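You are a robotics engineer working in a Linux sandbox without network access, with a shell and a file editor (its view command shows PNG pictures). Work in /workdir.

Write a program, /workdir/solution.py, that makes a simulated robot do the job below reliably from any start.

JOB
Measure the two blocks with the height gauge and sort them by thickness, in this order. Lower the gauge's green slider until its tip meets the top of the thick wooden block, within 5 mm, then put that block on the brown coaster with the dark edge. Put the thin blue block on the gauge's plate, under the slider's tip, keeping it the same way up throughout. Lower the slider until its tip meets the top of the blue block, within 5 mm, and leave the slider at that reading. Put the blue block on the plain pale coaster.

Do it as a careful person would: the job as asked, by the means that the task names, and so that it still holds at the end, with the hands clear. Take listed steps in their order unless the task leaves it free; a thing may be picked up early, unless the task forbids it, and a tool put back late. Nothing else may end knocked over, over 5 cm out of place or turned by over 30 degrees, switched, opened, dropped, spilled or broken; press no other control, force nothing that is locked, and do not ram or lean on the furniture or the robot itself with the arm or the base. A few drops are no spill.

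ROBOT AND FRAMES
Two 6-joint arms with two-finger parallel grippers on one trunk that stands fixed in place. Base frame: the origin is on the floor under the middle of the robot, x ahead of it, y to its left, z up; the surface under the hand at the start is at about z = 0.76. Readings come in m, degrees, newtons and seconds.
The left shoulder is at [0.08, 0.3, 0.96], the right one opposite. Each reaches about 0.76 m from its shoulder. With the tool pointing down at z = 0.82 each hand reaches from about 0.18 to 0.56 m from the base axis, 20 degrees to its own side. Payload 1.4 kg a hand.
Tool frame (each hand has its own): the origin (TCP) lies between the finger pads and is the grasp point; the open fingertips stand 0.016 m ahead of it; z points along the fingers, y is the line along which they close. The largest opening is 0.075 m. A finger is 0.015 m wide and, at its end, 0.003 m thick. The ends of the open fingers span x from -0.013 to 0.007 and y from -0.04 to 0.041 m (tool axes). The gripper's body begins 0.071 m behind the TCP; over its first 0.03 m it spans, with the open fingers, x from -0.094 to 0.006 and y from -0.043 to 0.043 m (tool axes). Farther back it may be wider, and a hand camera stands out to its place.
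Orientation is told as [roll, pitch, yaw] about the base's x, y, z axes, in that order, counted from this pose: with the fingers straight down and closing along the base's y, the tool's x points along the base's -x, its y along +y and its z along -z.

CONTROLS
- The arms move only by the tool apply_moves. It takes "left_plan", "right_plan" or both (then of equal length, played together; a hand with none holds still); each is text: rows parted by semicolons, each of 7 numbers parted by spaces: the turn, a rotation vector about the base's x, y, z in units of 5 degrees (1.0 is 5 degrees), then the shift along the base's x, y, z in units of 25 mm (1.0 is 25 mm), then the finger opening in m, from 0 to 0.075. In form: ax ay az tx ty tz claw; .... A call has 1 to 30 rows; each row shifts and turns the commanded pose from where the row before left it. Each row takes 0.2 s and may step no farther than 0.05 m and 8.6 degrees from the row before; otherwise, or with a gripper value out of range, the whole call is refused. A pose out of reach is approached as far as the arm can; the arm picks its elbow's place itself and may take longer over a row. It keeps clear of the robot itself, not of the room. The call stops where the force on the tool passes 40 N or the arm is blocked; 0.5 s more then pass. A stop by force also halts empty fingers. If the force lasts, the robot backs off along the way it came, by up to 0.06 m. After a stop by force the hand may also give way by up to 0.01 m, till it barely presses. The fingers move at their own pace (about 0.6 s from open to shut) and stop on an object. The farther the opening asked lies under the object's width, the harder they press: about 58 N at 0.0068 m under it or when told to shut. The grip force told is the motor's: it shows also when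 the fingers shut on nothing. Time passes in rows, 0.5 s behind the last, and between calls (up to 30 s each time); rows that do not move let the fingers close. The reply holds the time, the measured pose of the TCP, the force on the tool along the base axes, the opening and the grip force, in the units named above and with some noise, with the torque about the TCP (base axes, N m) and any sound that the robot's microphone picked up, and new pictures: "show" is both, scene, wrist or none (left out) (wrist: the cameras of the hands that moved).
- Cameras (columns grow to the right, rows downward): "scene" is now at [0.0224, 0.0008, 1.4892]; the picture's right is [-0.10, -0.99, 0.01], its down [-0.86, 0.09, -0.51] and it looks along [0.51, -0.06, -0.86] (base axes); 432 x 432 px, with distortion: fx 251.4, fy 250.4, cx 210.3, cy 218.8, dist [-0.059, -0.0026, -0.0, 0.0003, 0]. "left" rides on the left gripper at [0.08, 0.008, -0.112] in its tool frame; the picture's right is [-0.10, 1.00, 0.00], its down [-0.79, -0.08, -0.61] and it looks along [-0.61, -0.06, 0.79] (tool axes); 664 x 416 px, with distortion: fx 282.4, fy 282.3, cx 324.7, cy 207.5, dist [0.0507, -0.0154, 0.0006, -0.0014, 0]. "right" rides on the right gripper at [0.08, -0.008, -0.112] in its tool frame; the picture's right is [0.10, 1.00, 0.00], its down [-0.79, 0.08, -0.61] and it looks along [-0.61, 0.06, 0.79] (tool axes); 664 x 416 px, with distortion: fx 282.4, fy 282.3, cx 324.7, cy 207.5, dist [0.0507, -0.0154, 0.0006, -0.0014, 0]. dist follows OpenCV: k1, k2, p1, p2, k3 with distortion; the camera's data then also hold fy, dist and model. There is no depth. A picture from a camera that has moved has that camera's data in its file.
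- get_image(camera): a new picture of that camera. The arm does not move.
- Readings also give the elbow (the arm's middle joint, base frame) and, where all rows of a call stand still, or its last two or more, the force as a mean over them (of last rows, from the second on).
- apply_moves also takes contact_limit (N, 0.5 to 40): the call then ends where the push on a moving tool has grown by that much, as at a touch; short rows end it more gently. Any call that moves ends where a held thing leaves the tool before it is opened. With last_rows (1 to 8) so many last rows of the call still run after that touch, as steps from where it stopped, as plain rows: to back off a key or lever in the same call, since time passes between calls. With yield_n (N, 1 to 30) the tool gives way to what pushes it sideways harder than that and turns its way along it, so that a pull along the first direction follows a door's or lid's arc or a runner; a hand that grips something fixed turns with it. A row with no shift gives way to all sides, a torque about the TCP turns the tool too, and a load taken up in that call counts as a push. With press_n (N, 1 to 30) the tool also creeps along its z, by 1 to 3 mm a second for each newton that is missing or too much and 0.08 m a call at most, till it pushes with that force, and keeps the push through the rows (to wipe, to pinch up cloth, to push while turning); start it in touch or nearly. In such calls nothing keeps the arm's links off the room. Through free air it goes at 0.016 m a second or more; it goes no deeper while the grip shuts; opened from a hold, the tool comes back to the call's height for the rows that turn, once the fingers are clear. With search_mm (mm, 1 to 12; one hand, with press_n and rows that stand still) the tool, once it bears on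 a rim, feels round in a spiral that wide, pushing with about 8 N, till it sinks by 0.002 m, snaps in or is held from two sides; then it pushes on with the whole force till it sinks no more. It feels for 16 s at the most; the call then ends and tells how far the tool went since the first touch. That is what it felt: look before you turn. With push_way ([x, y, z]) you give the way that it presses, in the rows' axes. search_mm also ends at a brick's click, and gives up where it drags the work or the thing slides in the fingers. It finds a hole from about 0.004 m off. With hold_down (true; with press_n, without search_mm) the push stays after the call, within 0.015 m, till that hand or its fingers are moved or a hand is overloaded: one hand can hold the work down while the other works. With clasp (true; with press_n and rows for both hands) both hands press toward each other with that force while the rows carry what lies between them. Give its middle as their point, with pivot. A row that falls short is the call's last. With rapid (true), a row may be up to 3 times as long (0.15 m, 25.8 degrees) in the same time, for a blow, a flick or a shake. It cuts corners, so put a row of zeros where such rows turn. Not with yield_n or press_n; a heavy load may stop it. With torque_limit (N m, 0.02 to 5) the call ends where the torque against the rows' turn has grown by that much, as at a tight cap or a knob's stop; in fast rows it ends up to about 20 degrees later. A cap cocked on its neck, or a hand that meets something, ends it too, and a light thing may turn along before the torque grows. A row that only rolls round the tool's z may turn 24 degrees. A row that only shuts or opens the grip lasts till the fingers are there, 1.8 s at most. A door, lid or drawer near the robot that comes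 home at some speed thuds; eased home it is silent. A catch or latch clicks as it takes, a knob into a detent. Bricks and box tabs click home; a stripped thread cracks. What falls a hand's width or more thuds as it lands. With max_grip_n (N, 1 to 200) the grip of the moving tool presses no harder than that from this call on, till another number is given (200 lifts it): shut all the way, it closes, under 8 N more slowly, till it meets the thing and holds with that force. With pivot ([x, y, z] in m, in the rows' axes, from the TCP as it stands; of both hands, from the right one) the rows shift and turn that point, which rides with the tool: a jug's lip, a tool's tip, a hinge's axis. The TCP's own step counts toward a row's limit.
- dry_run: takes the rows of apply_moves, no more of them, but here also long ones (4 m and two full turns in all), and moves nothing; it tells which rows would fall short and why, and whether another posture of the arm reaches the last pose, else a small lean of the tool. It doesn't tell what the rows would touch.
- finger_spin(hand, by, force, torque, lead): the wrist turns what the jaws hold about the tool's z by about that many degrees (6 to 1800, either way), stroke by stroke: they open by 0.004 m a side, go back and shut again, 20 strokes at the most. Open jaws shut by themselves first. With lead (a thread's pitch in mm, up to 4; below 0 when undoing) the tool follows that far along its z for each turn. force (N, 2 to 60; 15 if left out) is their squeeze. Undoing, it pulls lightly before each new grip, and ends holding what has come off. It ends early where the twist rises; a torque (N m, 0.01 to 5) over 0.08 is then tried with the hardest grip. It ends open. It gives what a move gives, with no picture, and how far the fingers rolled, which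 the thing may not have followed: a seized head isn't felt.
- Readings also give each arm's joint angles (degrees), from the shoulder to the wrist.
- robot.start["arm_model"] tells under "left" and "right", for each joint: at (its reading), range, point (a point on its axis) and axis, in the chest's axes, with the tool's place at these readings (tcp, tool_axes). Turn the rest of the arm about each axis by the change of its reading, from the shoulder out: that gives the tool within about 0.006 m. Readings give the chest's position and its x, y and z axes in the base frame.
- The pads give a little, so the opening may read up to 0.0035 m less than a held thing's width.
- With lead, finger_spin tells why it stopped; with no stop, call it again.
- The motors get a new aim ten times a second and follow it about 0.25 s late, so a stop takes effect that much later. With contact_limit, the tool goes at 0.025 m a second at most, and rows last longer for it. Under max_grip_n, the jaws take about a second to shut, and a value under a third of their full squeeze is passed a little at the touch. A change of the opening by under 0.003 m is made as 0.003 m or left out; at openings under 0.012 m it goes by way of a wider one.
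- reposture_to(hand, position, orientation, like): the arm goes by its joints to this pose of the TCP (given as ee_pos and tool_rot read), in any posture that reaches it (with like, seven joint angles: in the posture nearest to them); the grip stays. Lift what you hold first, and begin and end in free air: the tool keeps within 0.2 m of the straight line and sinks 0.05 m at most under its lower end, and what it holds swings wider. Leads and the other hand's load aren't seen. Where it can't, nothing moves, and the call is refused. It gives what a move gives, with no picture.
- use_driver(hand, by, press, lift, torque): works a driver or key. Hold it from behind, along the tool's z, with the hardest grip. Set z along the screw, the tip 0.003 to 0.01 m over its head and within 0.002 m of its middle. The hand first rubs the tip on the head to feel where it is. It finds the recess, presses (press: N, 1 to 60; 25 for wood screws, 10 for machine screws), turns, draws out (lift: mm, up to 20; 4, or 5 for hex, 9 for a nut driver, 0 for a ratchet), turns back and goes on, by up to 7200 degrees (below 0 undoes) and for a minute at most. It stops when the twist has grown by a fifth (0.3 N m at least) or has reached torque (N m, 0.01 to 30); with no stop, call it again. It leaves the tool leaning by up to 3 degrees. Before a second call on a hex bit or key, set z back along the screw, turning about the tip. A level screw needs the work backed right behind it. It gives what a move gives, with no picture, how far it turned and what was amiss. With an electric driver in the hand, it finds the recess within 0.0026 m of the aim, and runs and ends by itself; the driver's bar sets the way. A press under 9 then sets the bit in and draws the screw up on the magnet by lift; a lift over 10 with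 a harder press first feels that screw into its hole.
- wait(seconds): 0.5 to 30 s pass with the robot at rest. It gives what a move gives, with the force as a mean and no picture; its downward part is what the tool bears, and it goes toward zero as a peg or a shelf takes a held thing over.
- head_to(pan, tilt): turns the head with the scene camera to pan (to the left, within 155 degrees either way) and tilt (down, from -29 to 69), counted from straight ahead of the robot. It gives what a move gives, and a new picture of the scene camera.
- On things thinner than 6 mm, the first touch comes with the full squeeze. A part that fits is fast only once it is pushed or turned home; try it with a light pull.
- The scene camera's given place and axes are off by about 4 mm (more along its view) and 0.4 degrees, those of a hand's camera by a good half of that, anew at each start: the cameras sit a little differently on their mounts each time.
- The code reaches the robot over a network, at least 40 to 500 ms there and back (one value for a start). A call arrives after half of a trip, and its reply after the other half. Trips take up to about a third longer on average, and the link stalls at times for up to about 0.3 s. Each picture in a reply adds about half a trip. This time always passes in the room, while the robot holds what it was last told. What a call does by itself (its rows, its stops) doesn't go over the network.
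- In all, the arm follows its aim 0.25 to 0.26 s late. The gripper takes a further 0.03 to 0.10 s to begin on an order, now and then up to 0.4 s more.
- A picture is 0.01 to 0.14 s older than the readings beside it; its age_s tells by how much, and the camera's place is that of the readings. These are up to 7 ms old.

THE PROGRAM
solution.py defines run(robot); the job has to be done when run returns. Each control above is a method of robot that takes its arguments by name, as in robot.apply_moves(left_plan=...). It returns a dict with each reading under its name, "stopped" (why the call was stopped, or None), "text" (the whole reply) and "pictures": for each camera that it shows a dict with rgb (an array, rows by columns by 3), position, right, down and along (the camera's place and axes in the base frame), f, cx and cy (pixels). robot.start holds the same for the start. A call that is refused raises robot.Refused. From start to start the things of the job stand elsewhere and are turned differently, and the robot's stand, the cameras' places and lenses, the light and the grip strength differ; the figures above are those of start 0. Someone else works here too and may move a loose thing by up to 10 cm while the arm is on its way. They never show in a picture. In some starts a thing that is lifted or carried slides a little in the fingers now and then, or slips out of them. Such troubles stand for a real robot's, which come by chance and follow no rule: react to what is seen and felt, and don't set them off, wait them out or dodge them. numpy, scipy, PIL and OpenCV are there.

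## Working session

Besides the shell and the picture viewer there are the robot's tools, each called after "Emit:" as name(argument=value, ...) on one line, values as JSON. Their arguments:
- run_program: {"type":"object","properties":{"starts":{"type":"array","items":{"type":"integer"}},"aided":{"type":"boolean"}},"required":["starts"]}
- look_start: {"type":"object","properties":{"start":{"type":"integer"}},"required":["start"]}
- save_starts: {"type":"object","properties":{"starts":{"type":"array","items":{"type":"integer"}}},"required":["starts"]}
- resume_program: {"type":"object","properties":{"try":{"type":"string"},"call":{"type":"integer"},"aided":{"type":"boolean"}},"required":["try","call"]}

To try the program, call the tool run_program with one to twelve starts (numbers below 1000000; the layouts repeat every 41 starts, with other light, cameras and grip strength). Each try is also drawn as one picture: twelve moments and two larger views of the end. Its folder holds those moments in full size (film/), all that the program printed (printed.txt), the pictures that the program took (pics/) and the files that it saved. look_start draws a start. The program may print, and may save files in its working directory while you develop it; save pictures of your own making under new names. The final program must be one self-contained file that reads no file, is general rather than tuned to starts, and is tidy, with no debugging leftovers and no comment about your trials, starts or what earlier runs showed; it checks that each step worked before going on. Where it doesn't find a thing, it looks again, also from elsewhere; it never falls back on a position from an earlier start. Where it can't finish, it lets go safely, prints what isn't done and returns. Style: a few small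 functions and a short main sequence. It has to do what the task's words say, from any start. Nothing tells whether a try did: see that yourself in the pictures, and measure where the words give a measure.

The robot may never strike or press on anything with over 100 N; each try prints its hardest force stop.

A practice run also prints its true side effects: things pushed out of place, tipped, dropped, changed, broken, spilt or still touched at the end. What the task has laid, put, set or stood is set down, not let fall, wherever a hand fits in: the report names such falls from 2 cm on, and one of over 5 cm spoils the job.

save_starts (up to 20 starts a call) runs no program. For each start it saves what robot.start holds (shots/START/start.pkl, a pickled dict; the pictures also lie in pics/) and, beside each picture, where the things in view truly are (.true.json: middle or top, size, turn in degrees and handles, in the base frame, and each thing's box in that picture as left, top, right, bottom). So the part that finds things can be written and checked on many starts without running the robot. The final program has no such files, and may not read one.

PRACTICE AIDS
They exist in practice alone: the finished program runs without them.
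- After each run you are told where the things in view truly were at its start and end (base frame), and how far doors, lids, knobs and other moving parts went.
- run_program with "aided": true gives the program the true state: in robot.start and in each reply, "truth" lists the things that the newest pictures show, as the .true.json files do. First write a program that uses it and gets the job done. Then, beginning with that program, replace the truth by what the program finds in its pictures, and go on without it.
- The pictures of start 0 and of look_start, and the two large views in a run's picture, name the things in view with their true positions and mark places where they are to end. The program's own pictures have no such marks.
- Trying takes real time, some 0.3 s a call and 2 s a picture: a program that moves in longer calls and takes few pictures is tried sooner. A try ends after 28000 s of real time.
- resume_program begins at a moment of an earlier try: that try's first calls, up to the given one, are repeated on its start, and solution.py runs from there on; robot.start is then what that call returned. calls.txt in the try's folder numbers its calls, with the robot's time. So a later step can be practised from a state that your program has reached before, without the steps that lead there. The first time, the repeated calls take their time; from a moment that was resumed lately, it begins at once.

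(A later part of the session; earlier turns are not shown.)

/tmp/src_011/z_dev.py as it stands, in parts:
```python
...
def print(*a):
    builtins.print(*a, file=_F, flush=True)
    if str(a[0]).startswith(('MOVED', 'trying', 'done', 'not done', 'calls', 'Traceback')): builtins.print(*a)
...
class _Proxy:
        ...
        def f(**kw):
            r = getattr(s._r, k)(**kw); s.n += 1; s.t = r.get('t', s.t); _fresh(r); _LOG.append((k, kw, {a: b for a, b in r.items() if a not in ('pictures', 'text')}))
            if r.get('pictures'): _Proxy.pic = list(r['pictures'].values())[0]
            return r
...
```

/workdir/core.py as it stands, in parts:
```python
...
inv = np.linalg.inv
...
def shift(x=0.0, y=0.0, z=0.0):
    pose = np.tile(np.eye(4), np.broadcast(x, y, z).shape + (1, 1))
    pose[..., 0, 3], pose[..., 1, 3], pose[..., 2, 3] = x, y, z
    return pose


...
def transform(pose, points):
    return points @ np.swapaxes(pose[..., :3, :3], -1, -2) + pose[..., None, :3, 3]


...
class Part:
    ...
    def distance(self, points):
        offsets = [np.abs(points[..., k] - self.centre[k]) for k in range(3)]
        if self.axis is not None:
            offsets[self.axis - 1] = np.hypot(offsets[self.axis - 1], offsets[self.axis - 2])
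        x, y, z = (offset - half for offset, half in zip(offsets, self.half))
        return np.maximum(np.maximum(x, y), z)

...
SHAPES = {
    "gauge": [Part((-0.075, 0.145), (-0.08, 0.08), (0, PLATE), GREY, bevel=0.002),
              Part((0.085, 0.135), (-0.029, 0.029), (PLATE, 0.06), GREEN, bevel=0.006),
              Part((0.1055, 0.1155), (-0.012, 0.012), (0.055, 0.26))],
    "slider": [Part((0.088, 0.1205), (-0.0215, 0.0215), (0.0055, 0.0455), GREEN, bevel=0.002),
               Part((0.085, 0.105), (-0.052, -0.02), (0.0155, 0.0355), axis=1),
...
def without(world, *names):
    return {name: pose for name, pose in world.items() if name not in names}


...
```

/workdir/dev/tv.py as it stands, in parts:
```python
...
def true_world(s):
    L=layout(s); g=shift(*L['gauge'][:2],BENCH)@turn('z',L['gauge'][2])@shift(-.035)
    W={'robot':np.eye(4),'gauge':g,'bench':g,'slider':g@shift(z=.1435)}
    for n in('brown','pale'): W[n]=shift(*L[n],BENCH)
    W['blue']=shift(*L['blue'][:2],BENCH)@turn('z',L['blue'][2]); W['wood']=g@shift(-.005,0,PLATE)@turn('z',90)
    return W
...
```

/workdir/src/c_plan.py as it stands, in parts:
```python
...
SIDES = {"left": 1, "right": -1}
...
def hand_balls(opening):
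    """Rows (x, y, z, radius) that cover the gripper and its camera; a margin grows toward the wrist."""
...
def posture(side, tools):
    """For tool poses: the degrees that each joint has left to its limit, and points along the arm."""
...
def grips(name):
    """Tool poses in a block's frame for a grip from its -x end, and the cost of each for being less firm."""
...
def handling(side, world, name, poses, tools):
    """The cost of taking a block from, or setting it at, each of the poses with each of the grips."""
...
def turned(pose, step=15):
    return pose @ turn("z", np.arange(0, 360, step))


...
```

```bash
cd /workdir; cat src/b_vision.py; cat src/z_dev.py; cat build.sh; cat dev/tp.py; ls dev; ls; ls runs 2>/dev/null | tail -20
```

```text
def resting(world, name, x, y, yaw):
    """Poses of a thing that stands at these places, on whatever is under it."""
    poses = shift(x, y, BENCH) @ turn("z", yaw)
    if name in ("wood", "blue"):
        for coaster in set(RADIUS) & set(world):
            poses[..., 2, 3] += HEIGHT[coaster] * (apart(poses, world[coaster]) < RADIUS[coaster])
        local = (inv(world["gauge"]) @ poses)[..., :3, 3]
        poses[..., 2, 3] += PLATE * (SHAPES["gauge"][0].distance(local + [0, 0, 0.001]) < 0)
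    return poses


# ---------------------------------------------------------------- seeing

Outline = namedtuple("Outline", "index pixel normal tone point slope seen")
# A point of each thing, the weights of (red, blue) there and the least sum that its colour gives.
HUES = {"gauge": ((0.11, 0, 0.055), (-1, -0.3), 0.13), "blue": ((0, 0, 0.012), (-1, 1), 0.12),
        "wood": ((0, 0, 0.05), (1, -1), 0.3), "brown": ((0, 0, 0.01), (1, -1), 0.25),
        "pale": ((0, 0, 0.008), (1, -1), 0.2)}


class View:
    """A picture freed of distortion, as logarithms of brightness, red to green and blue to green."""

    def __init__(self, picture):
        self.f, self.centre = picture["f"], np.array([picture["cx"], picture["cy"]]) - 0.5
        lens = lambda fy: np.array([[self.f, 0, self.centre[0]], [0, fy, self.centre[1]], [0, 0, 1]])
        flat = lambda image: cv2.undistort(image, lens(picture.get("fy", self.f)),
                                           np.array(picture.get("dist", [0] * 5), float), None, lens(self.f))
        red, green, blue = cv2.split(np.log(cv2.GaussianBlur(flat(np.float32(picture["rgb"])), (0, 0), 0.7) + 8))
        self.colour = np.dstack([green, red - green, blue - green])
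        self.usable = cv2.erode(np.uint8(flat(np.ones_like(green)) > 0.99), np.ones((7, 7)), borderValue=0)
        self.pose = shift(*picture["position"])
        self.pose[:3, :3] = Rotation.from_matrix(np.c_[picture["right"], picture["down"], picture["along"]]).as_matrix()

    def pixels(self, points):
        """Where points of the camera's frame show."""
        return points[..., :2] / np.maximum(points[..., 2:], 1e-3) * self.f + self.centre

    def at(self, image, pixels):
        column, row = np.moveaxis(np.clip(np.rint(pixels), 0, np.array(image.shape[1::-1]) - 1).astype(int), -1, 0)
        return image[row, column]

    def blank(self, points, margin):
        """Leave out the patch that a convex body covers."""
        hull = cv2.convexHull(np.int32(self.pixels(transform(inv(self.pose), points))))
        cv2.fillConvexPoly(self.usable, hull, 0)
        cv2.polylines(self.usable, [hull], True, 0, 2 * margin)

    def outline(self, name, poses, world, most=None):
        """Points on the silhouette that a thing has at each of the poses, behind the things of the world.

        The wood looks much like the bench, so the creases from its light top to its dark sides count too.
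        """
        edges = EDGES[name][::1 + len(EDGES[name]) // most] if most else EDGES[name]
        local = inv(self.pose) @ poses
        eyes = inv(local)[:, :3, 3]
        first, second = (eyes @ n.T > (n * edges[:, :3]).sum(1) for n in (edges[:, 3:6], edges[:, 6:9]))
        crease = first & second & (edges[:, 8] > 0) & (name == "wood")
        index, k = np.nonzero((first != second) | crease)
        tone = np.where(crease[index, k, None], DARK, edges[k, 9:13])
        along = np.cross(edges[:, 3:6], edges[:, 6:9])
        out = np.cross(along[k], eyes[index] - edges[k, :3]) * np.where(first[index, k], 1, -1)[:, None]
        out /= norm(out, axis=1, keepdims=True)
        axes = local[index, :3, :3]
        point = np.einsum("nij,nj->ni", axes, edges[k, :3] + out * edges[k, 13:]) + local[index, :3, 3]
        out = np.einsum("nij,nj->ni", axes, out)
        out /= norm(out[:, :2], axis=1, keepdims=True)
        pixel = self.pixels(point)
        seen = (point[:, 2] > 0.03) & (self.at(self.usable, pixel) > 0)
        slope = out @ self.pose[:3, :3].T * self.f / point[:, 2:]
        point = transform(self.pose, point)
        for other, pose in world.items():
            eye, points = (inv(pose) @ self.pose)[:3, 3], transform(inv(pose), point)
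            for part in SHAPES[other]:
                if part.axis is None:
                    seen &= ~part.hides(eye, points)
        return Outline(index, pixel, out[:, :2], tone, point, slope, seen)

    def match(self, name, poses, world, reach=1.5, most=None):
        """For each pose: how well the picture shows the outline (up to 1), and how much of it is in sight."""
        line = self.outline(name, poses, world, most)
        inside, outside = (self.at(self.colour, line.pixel + side * reach * line.normal) for side in (-1, 1))
        total = lambda weights: np.bincount(line.index, weights, len(poses))
        share = total(line.seen) / np.maximum(total(None), 1)
        agreed = np.tanh(contrast(inside - outside, line.tone)).clip(-0.5) * line.seen
        if name in ("wood", "pale"):
            agreed *= coloured(name, inside)
        return total(agreed) / (0.8 * total(line.seen) + 0.2 * total(None) + 1e-6), share

    def offsets(self, line, span):
        """How far along its normal each outline point is from the picture's edge, and how clear that edge is."""
        steps = np.arange(-span - 1, span + 1.1, 0.5)
        where = line.pixel[:, None] + steps[:, None] * line.normal[:, None]
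        colours = np.stack([map_coordinates(layer, [where[..., 1], where[..., 0]], order=1, mode="nearest")
                            for layer in cv2.split(self.colour)], -1)
        steps, strength = steps[2:-2], contrast(colours[:, :-4] - colours[:, 4:], line.tone[:, None])
        best = (strength * np.exp(-0.5 * (steps / span) ** 2)).argmax(1)
        clear = np.clip(2 * strength[np.arange(len(best)), best] - 0.3, 0, 1)
        return steps[best], clear * line.seen * self.at(self.usable, where).min(1)


def contrast(step, tone):
    return (step * tone[..., :3]).sum(-1) + norm(step, axis=-1) * tone[..., 3]


def without(world, *names):
    return {name: pose for name, pose in world.items() if name not in names}


def coloured(name, colours):
    return colours[..., 1:] @ HUES[name][1] > HUES[name][2]


def guesses(view, name, near, radius):
    """Random places (x, y, yaw) of a thing at which it would cover a pixel of its colour."""
    pixels = np.argwhere(coloured(name, view.colour) & (view.usable > 0))[:, ::-1]
    pixels = pixels[rng.integers(max(len(pixels), 1), size=100000 * (len(pixels) > 0))]
    rays = np.c_[(pixels - view.centre) / view.f, np.ones(len(pixels))] @ view.pose[:3, :3].T
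    (ahead, _, height), yaw = HUES[name][0], rng.uniform(-np.pi, np.pi, len(rays))
    height = BENCH + height + PLATE * (name in WIDTH) * rng.integers(2, size=len(rays))
    ranges = (height - view.pose[2, 3]) / rays[:, 2]
    spots = view.pose[:2, 3] + rays[:, :2] * ranges[:, None] - ahead * np.c_[np.cos(yaw), np.sin(yaw)]
    return np.c_[spots, np.degrees(yaw)][(ranges > 0) & (norm(spots - near[:2, 3], axis=1) < radius)][:12000]


def impossible(world, name, poses):
    """Whether a thing would be inside another one, or among those at the back of the bench."""
    taken = [part.distance((inv(world[other]) @ poses @ shift(z=0.004))[:, :3, 3]) < -0.002
             for other in world for part in SHAPES[other]]
    if name in RADIUS:
        taken += [apart(poses, world[other]) < 0.08 for other in RADIUS if other in world]
    return np.any(taken, 0)


def search(view, world, name, near, radius):
    """The resting pose within the radius that the picture supports best."""
    others = without(world, name, "slider" if name == "gauge" else name)
    places = np.vstack([guesses(view, name, near, radius), [*near[:2, 3], heading(near)]])
    pixel_size = norm(view.pose[:3, 3] - near[:3, 3]) / view.f

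    def cost(places, level):
        poses = resting(others, name, *places.T)
        reach = max(1.5, 0.003 / pixel_size * 0.6 ** (level + 1))
        score = view.match(name, poses, others if level >= 0 else {}, reach, 150)[0]
        return impossible(others, name, poses) + 0.06 * apart(poses, near) / radius - score

    best = anneal(cost, places[np.argsort(cost(places, -1))[:100]], np.array([0.004, 0.004, 8]), 500, 5)
    period = SYMMETRY[name]
    return resting(others, name, *best[:2], heading(near) + (best[2] - heading(near) + period / 2) % period - period / 2)


def align(view, world, names, pivot, ways):
    """The step about the pivot, mixed from the given ways, that brings the named things onto the picture."""
    def cost(mixes, level):
        moves, reach = nudged(pivot, mixes @ ways) @ inv(pivot), max(7 * 0.6 ** level, 1.5)
        matches = (view.match(name, moves @ world[name], {}, reach, 250) for name in names)
        return 0.01 * (mixes ** 2).sum(1) - sum(score * np.sqrt(share) for score, share in matches)

    return anneal(cost, np.zeros(len(ways)), np.ones(len(ways)), 600, 6) @ ways


def refine(view, world, spreads, pivot=None, astray=np.zeros(6)):
    """Move the named things, and the camera about the pivot, until the outlines lie on the picture's edges.

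    Each is held near where it is expected by its spread; the camera starts astray of there by the given step.
    """
    names = list(spreads)
    spread = np.concatenate([spreads[name] for name in names])
    moved = np.concatenate([astray / spreads[name] if name == "camera" else np.zeros(6) for name in names])
    for span in (6, 5, 4, 3, 2, 2):
        stiffness, pull = np.eye(len(spread)), -moved
        for thing in set(names) & set(world):
            line = view.outline(thing, world[thing][None], world)
            offset, weight = view.offsets(line, span)
            weight *= 0.3 / (1 + (3 * offset / span) ** 2)
            lever = lambda pose: np.c_[line.slope, np.cross(line.point - pose[:3, 3], line.slope)]
            slopes = np.hstack([-lever(pivot) if name == "camera" else lever(world[name]) * (name == thing)
                                for name in names]) * spread
            stiffness, pull = stiffness + slopes.T @ (slopes * weight[:, None]), pull + slopes.T @ (weight * offset)
        change = np.linalg.solve(stiffness, pull)
        moved += change
        for name, step in zip(names, (change * spread).reshape(-1, 6)):
            if name == "camera":
                view.pose, pivot = nudged(pivot, step) @ inv(pivot) @ view.pose, nudged(pivot, step)
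            else:
                world[name] = nudged(world[name], step)


# ================= development logging (not part of the final program)
import pickle, time, traceback
np.set_printoptions(precision=1, suppress=True, linewidth=200)
_LOG, _T, _VIEWS = [], {}, []
import builtins
_F = open('detail.txt', 'w')
def print(*a):
    builtins.print(*a, file=_F, flush=True)
    if str(a[0]).startswith(('MOVED', 'trying', 'done', 'not done', 'calls', 'Traceback')): builtins.print(*a)
_NAMES = {'wood block': 'wood', 'printed mounting block': 'blue', 'coaster': 'brown', 'birch coaster blank': 'pale'}
def _fresh(r):
    for x in r.get('truth') or []:
        if x['name'] in _NAMES and _NAMES[x['name']] in _T and 'stopped' in r:
            n = _NAMES[x['name']]; d = np.linalg.norm(np.subtract(x['centre'][:2], _T[n][:2]))
            far = min(np.linalg.norm(np.subtract(r[s + '_ee_pos'], x['centre'])) if r[s + '_gripper_width'] < .05 else 1 for s in SIDES if s + '_ee_pos' in r)
            if d > .012 and far > .07: print('MOVED', n, 'by %.0f mm at call' % (d * 1000), _P.n)
        if x['name'] in _NAMES:
            n = _NAMES[x['name']]; new = (*x['centre'][:2], x['foot_top_z'][0], x['yaw'], x['tilt'])
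            if n in _T and np.linalg.norm(np.subtract(new[:3], _T[n][:3])) > .004 or n in _T and abs(new[4] - _T[n][4]) > 2: print('      TRUTH', n, _T[n], '->', new); _T[n] = new
            _T.setdefault(n, new)
        if x['name'] == 'gauge slider':
            if abs(_T.get('now', 0) - x['now']) > .0004: print('      TRUTH reading %.1f' % (110 - x['now'] * 1000)); _T['now'] = x['now']
class _Proxy:
    def __init__(s, r): s._r = r; s.start = r.start; s.Refused = r.Refused; s.n = 0; s.t = 0; _fresh(r.start)
    def __getattr__(s, k):
        def f(**kw):
            r = getattr(s._r, k)(**kw); s.n += 1; s.t = r.get('t', s.t); _fresh(r); _LOG.append((k, kw, {a: b for a, b in r.items() if a not in ('pictures', 'text')}))
            if r.get('pictures'): _Proxy.pic = list(r['pictures'].values())[0]
            return r
        return f
def _wrap(cls, name, after):
    old = getattr(cls, name)
    def new(self, *a, **k):
        try: res = old(self, *a, **k)
        except Trouble as e: print('   [%d] %s TROUBLE %s' % (_P.n, name, e)); raise
        after(self, res, *a, **k); return res
    setattr(cls, name, new)
def _fmt(W): return ' '.join('%s(%.0f %.0f %.0f %.0f)' % (n[:2], *(W[n][:3, 3] * 1000), heading(W[n])) for n in ('gauge', 'wood', 'blue', 'brown', 'pale') if n in W) + (' rd %.1f' % ((W['slider'][2, 3] - .795) * 1000) if 'slider' in W else '')
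_oldinit = View.__init__
def _vinit(self, p): _oldinit(self, p); View.last = self
View.__init__ = _vinit
def _scores(W):
    v = View.last; return ' '.join('%s %.2f/%.2f' % (n[:2], *[x[0] for x in v.match(n, W[n][None], W)]) for n in W if n in EDGES and n != 'robot')
def _keep(tag, c, before=None): _VIEWS.append(dict(tag='%d %s' % (_P.n, tag), pic=_Proxy.pic, pose=View.last.pose, usable=np.packbits(View.last.usable), world=dict(c.world), before=before, truth=dict(_T)))
def _e(d): return '%s %s' % (d[:3] * 1000, np.degrees(d[3:]))
_oldlook = Cell.look
def _look(c, arm, *w):
    before = dict(world=dict(c.world), held=c.held, grip=c.grip, pose=arm.pose, doubt=arm.doubt(), reading=arm.reading, width=arm.width, side=arm.side, wanted=w)
    res = _oldlook(c, arm, *w); _keep('look %s %s' % (arm.side, w), c, before)
    print('  [%d] look %s %s -> %s corr %s | %s\n        %s' % (_P.n, arm.side, w, bool(res), _e(difference(before['pose'], arm.pose)), _scores(c.world), _fmt(c.world)), ('grip change ' + _e(difference(before['grip'], c.grip))) if c.held else '')
    return res
Cell.look = _look
_wrap(Cell, 'survey', lambda c, r: (_keep('survey', c), print('[%d] t=%.0f survey %s | %s' % (_P.n, _P.t, _fmt(c.world), _scores(c.world)))))
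_wrap(Cell, 'take', lambda c, r, arm, n, g: print('  [%d] took %s %s width %.1f off %s' % (_P.n, n, arm.side, arm.width * 1000, _e(difference(c.world[n] @ g, arm.pose)))))
_wrap(Cell, 'lift', lambda c, r, arm, n: print('  [%d] lifted width %.1f' % (_P.n, arm.width * 1000)))
_wrap(Cell, 'deliver', lambda c, r, arm, n, p: print('  [%d] delivered' % _P.n, _fmt(c.world)))
_wrap(Cell, 'move_slider', lambda c, r, arm, g, h: print('  [%d] slid' % _P.n, _fmt(c.world)))
_wrap(Arm, 'travel', lambda a, r, t, *k: print('    [%d] travel %s to %s off %s' % (_P.n, a.side, t[:3, 3] * 1000, _e(difference(t, a.pose)))))
_wrap(Arm, 'go', lambda a, r, t, *k, **kw: print('    [%d] go off %s' % (_P.n, _e(difference(t, a.pose)))))
_wrap(Arm, 'press_down', lambda a, r, *k: print('    [%d] pressed %s at %s' % (_P.n, r, a.pose[:3, 3] * 1000)))
_pc, _ps, _run = plan_carry, plan_slide, run
def plan_carry(W, n, g):
    r = _pc(W, n, g); print('  plan carry', n, r[0], 'tilt %.0f' % np.degrees(np.arccos(-r[1][2, 2])), r[1][:3, 3] * 1000, None if r[2] is None else r[2][:3, 3] * 1000, *r[3:]); return r
def plan_slide(W, t):
    r = _ps(W, t); print('  plan slide', r[0], r[1][:3, 2], r[1][:3, 3] * 1000, *r[2:]); return r
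def run(robot):
    global _P
    _P = _Proxy(robot); t = time.process_time()
    try: _run(_P)
    except Exception: traceback.print_exc(); print(traceback.format_exc())
    finally:
        print('calls', _P.n, 'sim time', _P.t, 'cpu %.0f' % (time.process_time() - t)); pickle.dump(dict(log=_LOG, views=_VIEWS), open('log.pkl', 'wb'))
#!/bin/bash
cd /workdir; cat src/[a-e]_*.py > core.py
if [ "$1" = final ]; then cp core.py solution.py; else cat core.py src/z_dev.py > solution.py; fi
python -c "import ast;ast.parse(open('/workdir/solution.py').read())"; wc -l core.py
import sys,time,pickle; sys.path.insert(0,'/workdir/dev')
from tv import *
exec(open('/workdir/src/c_plan.py').read())
def desc(W,tool):
    l=inv(W['gauge'])@tool; z=l[:3,2]; return 'tilt%3.0f az%4.0f'%(np.degrees(np.arccos(-z[2])),np.degrees(np.arctan2(-l[0,1],l[1,1])))
def put(W,name,goal):
    out=''
    for k in range(3):
        side,grip,stop=plan_carry(W,name,goal); c=0
        poses=turned(goal) if stop is None else stop[None]
        sw=swing(side,(W[name]@grip@turn('z',180))[None]*0+W[name]@turn('z',np.degrees(np.arctan2(-grip[0,1],grip[1,1]))),poses)[0]
        g0=turn('z',-np.degrees(np.arctan2(-grip[0,1],grip[1,1])))@grip
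        cc=handling(side,W,name,poses,g0[None])[:,0]+(sw/150)**2+BLOCKED*(sw>135); end=poses[cc.argmin()]
        l=(inv(W['gauge'])@end)[:2,3]
        out+=' %s %s>%4.0f o%3.0f,%2.0f c%.1f%s'%(side[0],desc(W,W[name]@grip),heading(inv(W['gauge'])@end),g0[0,3]*1000,g0[2,3]*1000,c,'' if stop is None else ' via(%.2f %.2f)'%tuple(l))
        if ROUTES:
            o=without(W,name); a=shift(z=HOVER[name])@way_out(W,name,W[name][None])[0]@W[name]@grip; b=shift(z=HOVER[name])@way_out(W,name,end[None])[0]@end@g0
            plan_route(side,parking(side),W[name]@grip@shift(z=-STAND_OFF[name]),OPENING[name],W)
            p=plan_route(side,a,b,WIDTH[name],o,transform(inv(g0),block_points(name)))
            out+=' rise%2.0f'%((p[:,2,3].max()-max(a[2,3],b[2,3]))*1000)
        W[name]=end
        if ROUTES: plan_route(side,end@g0@shift(z=-STAND_OFF[name]),parking(side),OPENING[name],W)
        if stop is None: return out
    return out+' LOOP'
def slide(W,name):
    tr=W[name][2,3]+HEIGHT[name]-W['slider'][2,3]; side,g=plan_slide(W,tr); c=0
    if ROUTES: plan_route(side,parking(side),W['slider']@g@shift(z=-STAND_OFF['slider']),.045,W)
    W['slider']=shift(z=tr)@W['slider']
    if ROUTES: plan_route(side,W['slider']@g@shift(z=-STAND_OFF['slider']),parking(side),.045,W)
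    return ' %s z%s c%.1f'%(side[0],g[:3,2].round(1),c)
ROUTES='r' in sys.argv
if __name__=='__main__':
  for s in [int(a) for a in sys.argv[1:] if a.isdigit()]:
    W=true_world(s); t=time.time(); o='%2d'%s
    if 'm' in sys.argv:
        r2=np.random.default_rng(s+int(time.time()))
        while True:
            n=r2.choice(['wood','blue','brown','pale']); d=r2.normal(size=2); d*=r2.uniform(.03,.1)/norm(d); p=resting(without(W,n),n,*(W[n][:2,3]+d),heading(W[n])+r2.uniform(-30,30)); l=(inv(W['gauge'])@p)[:3,3]
            r={'wood':.056,'blue':.03,'brown':.05,'pale':.045}
            if l[0]<-.11+r[n]*.5 or l[0]>.18-r[n]: continue
            if any(apart(p,W[k])<r[k]+r[n] for k in r if k!=n): continue
            dp=SHAPES['gauge'][0].distance(l*[1,1,0]+[0,0,.017]); dp=max(abs(l[0]-.035)-.11,abs(l[1])-.08)
            if (dp>-.02 or l[0]>.04) if n=='wood' else dp<r[n]: continue
            W[n]=p; o+=' moved %s to %.3f %.3f'%(n,*l[:2]); break
    try:
        if apart(W['wood'],W['gauge'])>.015: o+=' |back'+put(W,'wood',W['gauge']@shift(-.005,0,PLATE))
        o+=slide(W,'wood'); o+=' |W'+put(W,'wood',W['brown']@shift(z=.01)@turn('z',heading(W['gauge']))); o+=' |B'+put(W,'blue',W['gauge']@shift(-.005,0,PLATE)); o+=' |'+slide(W,'blue'); o+=' |P'+put(W,'blue',W['pale']@shift(z=.008)@turn('z',heading(W['gauge'])))
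    except Trouble as e: o+=' TROUBLE '+str(e)
    print(o,'%.0fs'%(time.time()-t),flush=True)
base.py
cam.py
chk.py
clr.py
det.sh
e1.py
e2.py
e3.py
ed.py
fp.py
geo.py
lay.py
lead.py
ov.py
sf.py
sv.py
tb.py
tl.py
tp.py
tr.py
tr2.py
ts.py
tv.py
view.py
build.sh
core.py
dev
k0.py
m0.png
m1.png
m2.png
m3.png
pics
runs
shots
solution.py
src
start0
t1.py
t2.py
t3.py
t4.py
t5.py
t6.py
t7.py
t8.py
tab.py
z.png
012_start20
012_start21
012_start23
013_start23
014_start10
014_start22
014_start24
014_start25
014_start26
014_start3
014_start33
014_start9
015_start27
015_start28
015_start29
015_start30
015_start31
015_start32
015_start34
015_start35
```

```bash
cd /workdir; cat dev/tv.py | head -60; ls runs/015_start35; cat runs/015_start35/printed.txt | head -30; grep -v "go off" runs/015_start35/detail.txt | cut -c1-220 | head -80
```

```text
import sys,time,pickle; sys.path.insert(0,'/workdir/dev')
from lay import layout
exec(open('/workdir/src/a_geometry.py').read()+open('/workdir/src/b_vision.py').read())
np.set_printoptions(precision=3,suppress=True,linewidth=180)
def true_world(s):
    L=layout(s); g=shift(*L['gauge'][:2],BENCH)@turn('z',L['gauge'][2])@shift(-.035)
    W={'robot':np.eye(4),'gauge':g,'bench':g,'slider':g@shift(z=.1435)}
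    for n in('brown','pale'): W[n]=shift(*L[n],BENCH)
    W['blue']=shift(*L['blue'][:2],BENCH)@turn('z',L['blue'][2]); W['wood']=g@shift(-.005,0,PLATE)@turn('z',90)
    return W
FLAT=np.array([.005,.005,0,0,0,.1])
if __name__=='__main__':
  for s in map(int,sys.argv[1:]) if sys.argv[1:] else range(40):
    st=pickle.load(open(f'/workdir/shots/{s}/start.pkl','rb')); v=View(st['pictures']['scene']); T=true_world(s); W={'robot':np.eye(4)}; t=time.time(); out=''
    for n in('gauge','brown','pale','blue','wood'):
        near,rad=(shift(.45,0,BENCH),.55) if n=='gauge' else (W['gauge'],.55) if n!='wood' else (W['gauge']@shift(0,0,PLATE)@turn('z',90),.12)
        W[n]=search(v,W,n,near,rad); refine(v,W,{n:FLAT})
        if n=='gauge':
            W['bench']=W['gauge']; zs=W[n]@shift(z=np.arange(.035,.15,.002)); W['slider']=zs[v.match('slider',zs,W)[0].argmax()]; refine(v,W,{'slider':np.array([0,0,.005,0,0,0])})
            out+='sl %5.1f |'%((W['slider'][2,3]-.9035)*1000)
        sc,sh=v.match(n,W[n][None],W); per={'gauge':360,'wood':180,'blue':90}.get(n,1e-3)
        out+=' %s %.2f/%.2f %4.0f %4.0f %4.0f |'%(n[:2],sc[0],sh[0],*((W[n]-T[n])[:2,3]*1000),(heading(W[n])-heading(T[n])+per/2)%per-per/2)
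    print('%2d'%s,out,'%.1fs'%(time.time()-t),flush=True)
calls.txt
detail.txt
film
film.png
log.pkl
pics
printed.txt
solution.py
trying again: no way found to move the wood block
trying again: no way found to move the wood block
trying again: no way found to move the wood block
trying again: no room to grip wood
trying again: no way found to move the wood block
trying again: no room to grip wood
trying again: no way found to move the wood block
trying again: no room to grip wood
not done: put the wooden block on the brown coaster; measure the blue block; put the blue block on the pale coaster; see that the blocks and the slider have stayed in place
calls 58 sim time 183.5 cpu 43
      TRUTH reading 108.5
    [1] travel left to [ 200.  500. 1020.] off [1.9 1.8 2.5] [ 0.5 -0.  -0.1]
    [2] travel right to [ 200. -500. 1020.] off [ 1.8 -1.2  0.4] [-0.3 -0.2  0.8]
[3] t=11 survey ga(547 206 760 1) wo(538 204 795 -89) bl(503 15 760 -28) br(625 3 760 1) pa(578 -205 760 1) rd 105.0 | ga 0.66/0.72 sl 0.75/0.93 wo 0.76/1.00 bl 0.63/1.00 br 0.62/1.00 pa 0.92/1.00
  plan slide left [ 0.7  0.  -0.7] [ 95.  -44.   25.5]
    [4] travel left to [407.4 206.4 971.2] off [-4.2 -1.5  1.9] [-0.4 -0.1 -0.3]
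  [5] look left ('gauge', 'slider', 'wood') -> True corr [-4.2  4.8  1.9] [-2.5  0.5  2.9] | ga 0.58/0.44 sl 0.74/0.90 wo 0.74/1.00 bl 0.55/0.43 br 0.80/1.00 pa 0.72/0.35
        ga(547 206 760 1) wo(540 206 795 -89) bl(503 14 760 -28) br(625 3 760 1) pa(578 -204 760 1) rd 107.0 
    [7] travel left to [596.1 162.7 973.5] off [-0.9 -0.7  0.4] [-0.1 -0.3  0.3]
  [8] look left ('slider',) -> True corr [-1.3 -2.  -1.1] [ 0.5 -0.1 -0. ] | ga 0.51/0.40 sl 0.61/0.86 wo 0.58/0.62 bl 0.73/0.93 br 0.45/0.19 pa 0.00/0.00
        ga(547 206 760 1) wo(540 206 795 -90) bl(503 13 760 -27) br(626 2 760 1) pa(578 -204 760 1) rd 109.5 
  [10] look left ('slider',) -> True corr [ 0.1  0.6 -0.3] [-0.3 -0.  -0.1] | ga 0.57/0.44 sl 0.57/0.84 wo 0.49/0.57 bl 0.73/0.90 br 0.32/0.09 pa 0.00/0.00
        ga(547 206 760 1) wo(540 206 795 -90) bl(502 12 760 -25) br(627 1 760 1) pa(578 -204 760 1) rd 109.0 
  [14] took slider left width 18.3 off [-0.8 -0.9 -2. ] [ 0.1  0.6 -0.1]
      TRUTH reading 103.0
      TRUTH reading 98.0
      TRUTH reading 95.0
    [22] pressed True at [641.8 162.1 913.6]
  [27] slid ga(547 206 760 1) wo(540 206 795 -90) bl(502 12 760 -25) br(627 1 760 1) pa(578 -204 760 1) rd 95.1
    [28] travel left to [407.4 206.4 966.3] off [-2.8 -0.5  3. ] [ 0.4  0.7 -0.5]
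  [29] look left ('gauge', 'slider', 'wood') -> True corr [-1.3 -0.5 -0.5] [-0.2 -0.1  0. ] | ga 0.61/0.45 sl 0.76/0.90 wo 0.69/1.00 bl 0.64/0.70 br 0.79/1.00 pa 0.79/0.46
        ga(547 206 760 1) wo(540 206 795 -90) bl(502 12 760 -25) br(627 2 760 1) pa(578 -204 760 1) rd 95.3 
    [30] travel left to [ 200.  500. 1020.] off [-0.4  1.   1.8] [ 0.1 -0.2  0.7]
[31] t=73 survey ga(546 206 760 1) wo(538 204 795 -89) bl(503 15 760 -28) br(625 3 760 1) pa(578 -204 760 1) rd 95.3 | ga 0.67/0.72 sl 0.74/0.93 wo 0.75/0.98 bl 0.64/1.00 br 0.62/1.00 pa 0.92/1.00
trying again: no way found to move the wood block
[32] t=78 survey ga(547 207 760 1) wo(538 204 795 -89) bl(503 15 760 -28) br(625 3 760 1) pa(577 -204 760 1) rd 95.3 | ga 0.67/0.72 sl 0.74/0.93 wo 0.75/0.98 bl 0.63/1.00 br 0.62/1.00 pa 0.92/1.00
trying again: no way found to move the wood block
[33] t=83 survey ga(547 207 760 1) wo(538 204 795 -89) bl(503 15 760 -28) br(625 3 760 1) pa(577 -204 760 1) rd 95.3 | ga 0.67/0.72 sl 0.73/0.93 wo 0.76/0.98 bl 0.63/1.00 br 0.62/1.00 pa 0.92/1.00
trying again: no way found to move the wood block
[34] t=88 survey ga(547 207 760 1) wo(538 204 795 -90) bl(503 15 760 -28) br(625 3 760 1) pa(577 -204 760 1) rd 95.3 | ga 0.67/0.72 sl 0.74/0.93 wo 0.76/0.98 bl 0.63/1.00 br 0.62/1.00 pa 0.92/1.00
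  plan carry wood right tilt 70 [30. -0. 59.] None
    [36] travel right to [454.3  94.3 966.4] off [-3.3  0.3  3.1] [-0.   0.4 -0.9]
  [37] look right ('gauge', 'slider') -> True corr [  4.9 -14.5 -13.5] [-4.9  2.2  3.7] | ga 0.63/0.61 sl 0.70/0.64 wo 0.75/1.00 bl 0.00/0.00 br 0.31/0.14 pa 0.00/0.00
        ga(547 207 760 1) wo(539 205 795 -90) bl(503 15 760 -28) br(625 2 760 1) pa(577 -204 760 1) rd 95.8 
    [39] travel right to [540.3  90.4 884.8] off [0.4 1.8 3.7] [-0.4 -0.1 -0. ]
  [40] look right ('wood',) -> True corr [ 6.4  2.  -1.6] [ 0.2 -0.3  0.2] | ga 0.43/0.42 sl 0.55/0.49 wo 0.90/1.00 bl 0.00/0.00 br 0.00/0.00 pa 0.00/0.00
        ga(547 207 760 1) wo(541 207 795 -89) bl(503 15 760 -28) br(625 2 760 1) pa(577 -204 760 1) rd 95.7 
   [40] take TROUBLE no room to grip wood
trying again: no room to grip wood
    [42] travel right to [ 200. -500. 1020.] off [  4.2   1.4 -10.9] [ 0.3 -0.4  0.8]
[43] t=120 survey ga(547 206 760 1) wo(538 204 795 -89) bl(503 15 760 -28) br(625 3 760 1) pa(577 -204 760 1) rd 95.7 | ga 0.67/0.72 sl 0.74/0.93 wo 0.75/0.98 bl 0.64/1.00 br 0.62/1.00 pa 0.92/1.00
trying again: no way found to move the wood block
[44] t=125 survey ga(546 206 760 1) wo(538 204 795 -89) bl(503 15 760 -28) br(625 3 760 1) pa(577 -204 760 1) rd 95.7 | ga 0.67/0.72 sl 0.74/0.93 wo 0.75/0.98 bl 0.64/1.00 br 0.62/1.00 pa 0.92/1.00
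  plan carry wood right tilt 70 [30. -0. 59.] None
    [47] travel right to [539.6  89.3 884.8] off [-2.7 -5.9  6.1] [-0.3 -0.3 -1.2]
  [48] look right ('wood',) -> True corr [ 2.2 -2.3 -0.3] [ 0.  -0.  -0.1] | ga 0.46/0.42 sl 0.55/0.55 wo 0.90/1.00 bl 0.00/0.00 br 0.00/0.00 pa 0.00/0.00
        ga(546 206 760 1) wo(537 205 795 -83) bl(503 15 760 -28) br(625 3 760 1) pa(577 -204 760 1) rd 95.5 
   [48] take TROUBLE no room to grip wood
trying again: no room to grip wood
    [50] travel right to [ 200. -500. 1020.] off [ 1.3  3.8 -8.7] [ 0.9 -0.8  1. ]
[51] t=152 survey ga(547 206 760 1) wo(538 204 795 -89) bl(503 15 760 -28) br(625 3 760 1) pa(577 -204 760 1) rd 95.5 | ga 0.67/0.72 sl 0.74/0.93 wo 0.75/0.98 bl 0.64/1.00 br 0.62/1.00 pa 0.92/1.00
trying again: no way found to move the wood block
[52] t=157 survey ga(546 206 760 1) wo(538 204 795 -90) bl(503 15 760 -28) br(625 3 760 1) pa(577 -204 760 1) rd 95.5 | ga 0.67/0.72 sl 0.75/0.93 wo 0.76/0.98 bl 0.64/1.00 br 0.62/1.00 pa 0.92/1.00
  plan carry wood right tilt 70 [30.  0. 59.] None
    [55] travel right to [538.8  89.8 884.8] off [ 2.  -2.7  7.1] [ 0.1 -0.2 -1.5]
  [56] look right ('wood',) -> True corr [0.4 0.7 0.2] [-0.1 -0.1  0.1] | ga 0.46/0.40 sl 0.54/0.57 wo 0.90/1.00 bl 0.00/0.00 br 0.00/0.00 pa 0.00/0.00
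        ga(546 206 760 1) wo(540 206 795 -87) bl(503 15 760 -28) br(625 3 760 1) pa(577 -204 760 1) rd 95.5 
   [56] take TROUBLE no room to grip wood
trying again: no room to grip wood
    [58] travel right to [ 200. -500. 1020.] off [-0.8  3.5 -5.3] [ 0.5 -1.2  0.7]
not done: put the wooden block on the brown coaster; measure the blue block; put the blue block on the pale coaster; see that the blocks and the slider have stayed in place
calls 58 sim time 183.5 cpu 43
```

```bash
cd /workdir; cat > dev/tw.py <<'EOF'
import sys,time,pickle; sys.path.insert(0,'/workdir/dev')
from tv import *
exec(open('/workdir/src/c_plan.py').read())
s=int(sys.argv[1]); W=true_world(s); W['slider']=W['gauge']@shift(z=.13)
def gaps(side,tool,opening,world):
    sl,links=posture(side,tool[None]); b=hand_balls(opening); pts=np.concatenate([transform(tool,b[:,:3]),links[0,:4]]); r=np.r_[b[:,3],[.042]*4]
    out=[]
    for n,p in world.items():
        loc=transform(inv(p),pts)
        for i,part in enumerate(SHAPES[n]):
            g=part.distance(loc)-r; k=g.argmin(); out.append((g[k],n,i,k, b[k,:3] if k<len(b) else 'link'))
    g=min(out,key=lambda x:x[0]); return 'slack %3.0f(j%d) gap %3.0f %s%d %s'%(sl.min(),sl[:,0].argmin(),g[0]*1000,g[1],g[2],np.round(g[4]*1000) if not isinstance(g[4],str) else g[4])
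tools,loose=grips('wood'); O=without(W,'wood')
for side in SIDES:
  for e,pose in enumerate(turned(W['wood'],180)):
    c=handling(side,W,'wood',pose[None],tools)[0]
    for t,cc in zip(tools,c):
        T=pose@t; tilt=np.degrees(np.arctan2(t[0,2],-t[2,2]))
        if posture(side,T[None])[0].min()<-15: continue
        print(side,e,'tilt %3.0f a %3.0f z %2.0f c %6.1f'%(tilt,t[0,3]*1000,t[2,3]*1000,cc),gaps(side,T,.075,O),'|',gaps(side,T@shift(z=-.09),.075,O))
EOF
python dev/tw.py 35
```

```text
left 0 tilt -15 a -30 z 73 c  121.5 slack  17(j6) gap  -4 slider2 [-20. -62. -50.] | slack  -6(j4) gap  23 slider2 [-11. -40.  16.]
left 0 tilt -15 a -20 z 73 c  128.8 slack  17(j4) gap  -5 slider2 [ -8. -58. -43.] | slack  -6(j4) gap  23 slider2 [-11. -40.  16.]
left 0 tilt -15 a  -5 z 73 c  117.5 slack  16(j4) gap  -3 slider2 [  8. -58. -43.] | slack  -7(j4) gap  23 slider2 [-11. -40.  16.]
left 0 tilt -15 a  20 z 73 c  378.6 slack  15(j4) gap  13 slider2 [  8. -52. -27.] | slack  -9(j4) gap  28 slider2 [  8. -40.  16.]
left 0 tilt   0 a -30 z 73 c  108.5 slack  10(j4) gap  -1 slider2 [-24. -58. -43.] | slack -27(j2) gap  28 slider2 [-11. -40.  16.]
left 0 tilt   0 a -30 z 59 c  112.5 slack  12(j6) gap  -2 slider2 [-34. -62. -50.] | slack -26(j2) gap  14 slider2 [-11. -40.  16.]
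left 0 tilt   0 a -20 z 73 c  119.0 slack  10(j4) gap  -3 slider2 [-24. -58. -43.] | slack -27(j2) gap  28 slider2 [-11. -40.  16.]
left 0 tilt   0 a -20 z 59 c  111.7 slack  13(j6) gap  -2 slider2 [-20. -62. -50.] | slack -25(j2) gap  14 slider2 [-11. -40.  16.]
left 0 tilt   0 a  -5 z 73 c  121.1 slack  11(j4) gap  -3 slider2 [ -8. -58. -43.] | slack -26(j2) gap  28 slider2 [-11. -40.  16.]
left 0 tilt   0 a  -5 z 59 c  111.3 slack  14(j4) gap  -2 slider2 [ -6. -62. -50.] | slack -18(j2) gap  14 slider2 [-11. -40.  16.]
left 0 tilt   0 a  20 z 73 c  289.7 slack  12(j4) gap   5 slider2 [  8. -62. -50.] | slack -26(j2) gap  28 slider2 [-11. -40.  16.]
left 0 tilt   0 a  20 z 59 c  106.4 slack  15(j4) gap   5 slider2 [  8. -63. -62.] | slack -12(j2) gap  14 slider2 [  8. -40.  16.]
left 0 tilt  15 a -30 z 73 c  244.6 slack  -3(j2) gap  -2 slider2 [-38. -55. -36.] | slack -33(j2) gap  32 slider2 [-11. -40.  16.]
left 0 tilt  15 a -30 z 59 c  123.3 slack   2(j2) gap  -4 slider2 [-40. -58. -43.] | slack -32(j2) gap  30 slider2 [-17. -43.   4.]
left 0 tilt  15 a -20 z 73 c  342.3 slack   0(j2) gap   0 slider2 [-23. -55. -36.] | slack -33(j2) gap  29 slider2 [-11. -40.  16.]
left 0 tilt  15 a -20 z 59 c  123.7 slack   4(j4) gap  -4 slider2 [-34. -62. -50.] | slack -31(j2) gap  21 slider2 [-14. -42.  10.]
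left 0 tilt  15 a  -5 z 73 c  262.8 slack   2(j4) gap   0 slider2 [ -8. -55. -36.] | slack -31(j2) gap  26 slider2 [  8. -40.  16.]
left 0 tilt  15 a  -5 z 59 c  131.1 slack   6(j4) gap  -5 slider2 [-20. -62. -50.] | slack -30(j2) gap  15 slider2 [-11. -40.  16.]
left 0 tilt  15 a  20 z 73 c  129.6 slack   5(j4) gap  -5 slider2 [  8. -58. -43.] | slack -30(j2) gap  24 slider2 [  8. -40.  16.]
left 0 tilt  15 a  20 z 59 c  119.4 slack   8(j4) gap  -3 slider2 [  8. -63. -62.] | slack -28(j2) gap  10 slider2 [  8. -40.  16.]
left 0 tilt  30 a  -5 z 59 c  416.9 slack -12(j2) gap  -1 slider2 [-24. -58. -43.] | slack -36(j2) gap  26 slider2 [-11. -40.  16.]
left 0 tilt  30 a  20 z 73 c  314.2 slack  -6(j4) gap  -2 slider2 [ -8. -58. -43.] | slack -35(j2) gap  18 slider2 [  8. -40.  16.]
left 0 tilt  30 a  20 z 59 c  231.3 slack  -2(j4) gap  -2 slider2 [ -6. -63. -62.] | slack -33(j2) gap  10 slider2 [ -1. -40.  16.]
left 1 tilt -15 a -30 z 73 c  251.5 slack  -5(j2) gap  -4 slider2 [-20.  62. -50.] | slack -33(j2) gap  23 slider2 [-11.  40.  16.]
left 1 tilt -15 a -20 z 73 c  326.0 slack  -9(j2) gap  -5 slider2 [ -8.  58. -43.] | slack -34(j2) gap  23 slider2 [-11.  40.  16.]
left 1 tilt   0 a -30 z 73 c  108.4 slack   7(j2) gap  -1 slider2 [-24.  58. -43.] | slack -29(j2) gap  28 slider2 [-11.  40.  16.]
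left 1 tilt   0 a -30 z 59 c  112.4 slack  10(j2) gap  -2 slider2 [-34.  62. -50.] | slack -27(j2) gap  14 slider2 [-11.  40.  16.]
left 1 tilt   0 a -20 z 73 c  119.2 slack   5(j2) gap  -3 slider2 [-24.  58. -43.] | slack -30(j2) gap  28 slider2 [-11.  40.  16.]
left 1 tilt   0 a -20 z 59 c  111.7 slack   8(j2) gap  -2 slider2 [-20.  62. -50.] | slack -28(j2) gap  14 slider2 [-11.  40.  16.]
left 1 tilt   0 a  -5 z 73 c  121.6 slack   2(j2) gap  -3 slider2 [ -8.  58. -43.] | slack -31(j2) gap  28 slider2 [-11.  40.  16.]
left 1 tilt   0 a  -5 z 59 c  111.6 slack   5(j2) gap  -2 slider2 [ -6.  62. -50.] | slack -29(j2) gap  14 slider2 [-11.  40.  16.]
left 1 tilt   0 a  20 z 73 c  167.8 slack  -7(j2) gap   5 slider2 [  8.  62. -50.] | slack -33(j2) gap  28 slider2 [-11.  40.  16.]
left 1 tilt   0 a  20 z 59 c  119.9 slack  -2(j2) gap   5 slider2 [  8.  63. -62.] | slack -31(j2) gap  14 slider2 [ 8. 40. 16.]
left 1 tilt  15 a -30 z 73 c  112.1 slack  12(j4) gap  -2 slider2 [-38.  55. -36.] | slack -26(j2) gap  32 slider2 [-11.  40.  16.]
left 1 tilt  15 a -30 z 59 c  121.7 slack  15(j4) gap  -4 slider2 [-40.  58. -43.] | slack -13(j2) gap  30 slider2 [-17.  43.   4.]
left 1 tilt  15 a -20 z 73 c  114.3 slack  12(j4) gap   0 slider2 [-23.  55. -36.] | slack -26(j2) gap  29 slider2 [-11.  40.  16.]
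left 1 tilt  15 a -20 z 59 c  122.3 slack  15(j4) gap  -4 slider2 [-34.  62. -50.] | slack -14(j2) gap  21 slider2 [-14.  42.  10.]
left 1 tilt  15 a  -5 z 73 c  126.5 slack  11(j2) gap   0 slider2 [ -8.  55. -36.] | slack -26(j2) gap  26 slider2 [ 8. 40. 16.]
left 1 tilt  15 a  -5 z 59 c  130.1 slack  14(j2) gap  -5 slider2 [-20.  62. -50.] | slack -18(j2) gap  15 slider2 [-11.  40.  16.]
left 1 tilt  15 a  20 z 73 c  129.0 slack   8(j2) gap  -5 slider2 [  8.  58. -43.] | slack -27(j2) gap  24 slider2 [ 8. 40. 16.]
left 1 tilt  15 a  20 z 59 c  118.9 slack  11(j2) gap  -3 slider2 [  8.  63. -62.] | slack -26(j2) gap  10 slider2 [ 8. 40. 16.]
left 1 tilt  30 a -30 z 73 c  124.3 slack  14(j4) gap  -1 slider2 [-44.  52. -27.] | slack -16(j2) gap  43 slider0 [-35.  49. -18.]
left 1 tilt  30 a -30 z 59 c  116.3 slack  17(j4) gap  -3 slider2 [-54.  55. -36.] | slack  -7(j4) gap  40 slider0 [-31.  52. -27.]
left 1 tilt  30 a -20 z 73 c  113.5 slack  15(j4) gap  -1 slider2 [-44.  52. -27.] | slack -13(j2) gap  41 slider2 [-11.  40.  16.]
left 1 tilt  30 a -20 z 59 c  112.7 slack  18(j4) gap  -2 slider2 [-38.  55. -36.] | slack  -6(j4) gap  40 slider0 [-31.  52. -27.]
left 1 tilt  30 a  -5 z 73 c  121.9 slack  16(j4) gap  -4 slider2 [-23.  55. -36.] | slack -11(j2) gap  26 slider2 [-11.  40.  16.]
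left 1 tilt  30 a  -5 z 59 c  132.4 slack  19(j4) gap  -1 slider2 [-24.  58. -43.] | slack  -4(j4) gap  26 slider2 [-11.  40.  16.]
left 1 tilt  30 a  20 z 73 c  110.4 slack  17(j2) gap  -2 slider2 [ -8.  58. -43.] | slack  -9(j2) gap  18 slider2 [ 8. 40. 16.]
left 1 tilt  30 a  20 z 59 c  110.9 slack  19(j2) gap  -2 slider2 [ -6.  63. -62.] | slack  -2(j4) gap  10 slider2 [-1. 40. 16.]
left 1 tilt  45 a -30 z 73 c  266.9 slack  13(j4) gap  11 slider2 [-44.  52. -27.] | slack -25(j2) gap  51 gauge2 [-90.  62. -50.]
left 1 tilt  45 a -30 z 59 c  124.5 slack  16(j4) gap  10 slider2 [-54.  55. -36.] | slack -13(j4) gap  51 gauge2 [-90.  62. -50.]
left 1 tilt  45 a -20 z 73 c  140.0 slack  15(j4) gap   1 slider2 [-35.  49. -18.] | slack -16(j4) gap  47 gauge2 [-90.  62. -50.]
left 1 tilt  45 a -20 z 59 c  103.2 slack  17(j4) gap   1 slider2 [-44.  52. -27.] | slack -10(j4) gap  47 gauge2 [-90.  62. -50.]
left 1 tilt  45 a  -5 z 73 c  127.9 slack  17(j4) gap  -5 slider2 [-31.  52. -27.] | slack -11(j4) gap  43 slider0 [-35.  49. -18.]
left 1 tilt  45 a  -5 z 59 c  122.6 slack  20(j4) gap  -4 slider2 [-38.  55. -36.] | slack  -6(j4) gap  40 slider0 [-44.  52. -27.]
left 1 tilt  45 a  20 z 73 c  110.3 slack  21(j4) gap  -2 slider2 [ -8.  58. -43.] | slack  -5(j4) gap  18 slider2 [-11.  40.  16.]
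left 1 tilt  45 a  20 z 59 c  108.8 slack  23(j4) gap  -1 slider2 [-20.  62. -50.] | slack  -1(j4) gap  18 slider2 [-11.  40.  16.]
left 1 tilt  60 a -30 z 73 c  107.5 slack   6(j4) gap  16 slider2 [-22.  45.  -3.] | slack -31(j4) gap  67 slider0 [-11.  40.  16.]
left 1 tilt  60 a -20 z 73 c  162.6 slack   9(j4) gap   9 slider2 [-27.  47. -10.] | slack -30(j4) gap  57 slider0 [-11.  40.  16.]
left 1 tilt  60 a  -5 z 73 c  121.7 slack  13(j4) gap  -4 slider2 [-35.  49. -18.] | slack -28(j4) gap  50 slider0 [-17.  43.   4.]
left 1 tilt  60 a  20 z 73 c  119.9 slack  15(j5) gap  -3 slider2 [-23.  55. -36.] | slack -13(j4) gap  32 slider2 [-11.  40.  16.]
left 1 tilt  70 a -30 z 73 c  277.8 slack  -6(j4) gap  19 slider2 [-22.  45.  -3.] | slack -41(j4) gap  73 gauge1 [ 8. 40. 16.]
left 1 tilt  70 a -30 z 59 c  253.5 slack  -4(j4) gap  24 slider2 [-27.  47. -10.] | slack -40(j4) gap  67 bench0 [ 102.  -19. -124.]
right 0 tilt  70 a -30 z 73 c    1.7 slack   2(j2) gap  19 slider2 [-22. -45.  -3.] | slack  18(j5) gap  49 slider1 [-14. -42.  10.]
right 0 tilt  70 a -30 z 59 c    1.7 slack   3(j2) gap  20 blue0 [ 102.   19. -124.] | slack  18(j5) gap  51 blue0 [ 102.   19. -124.]
```

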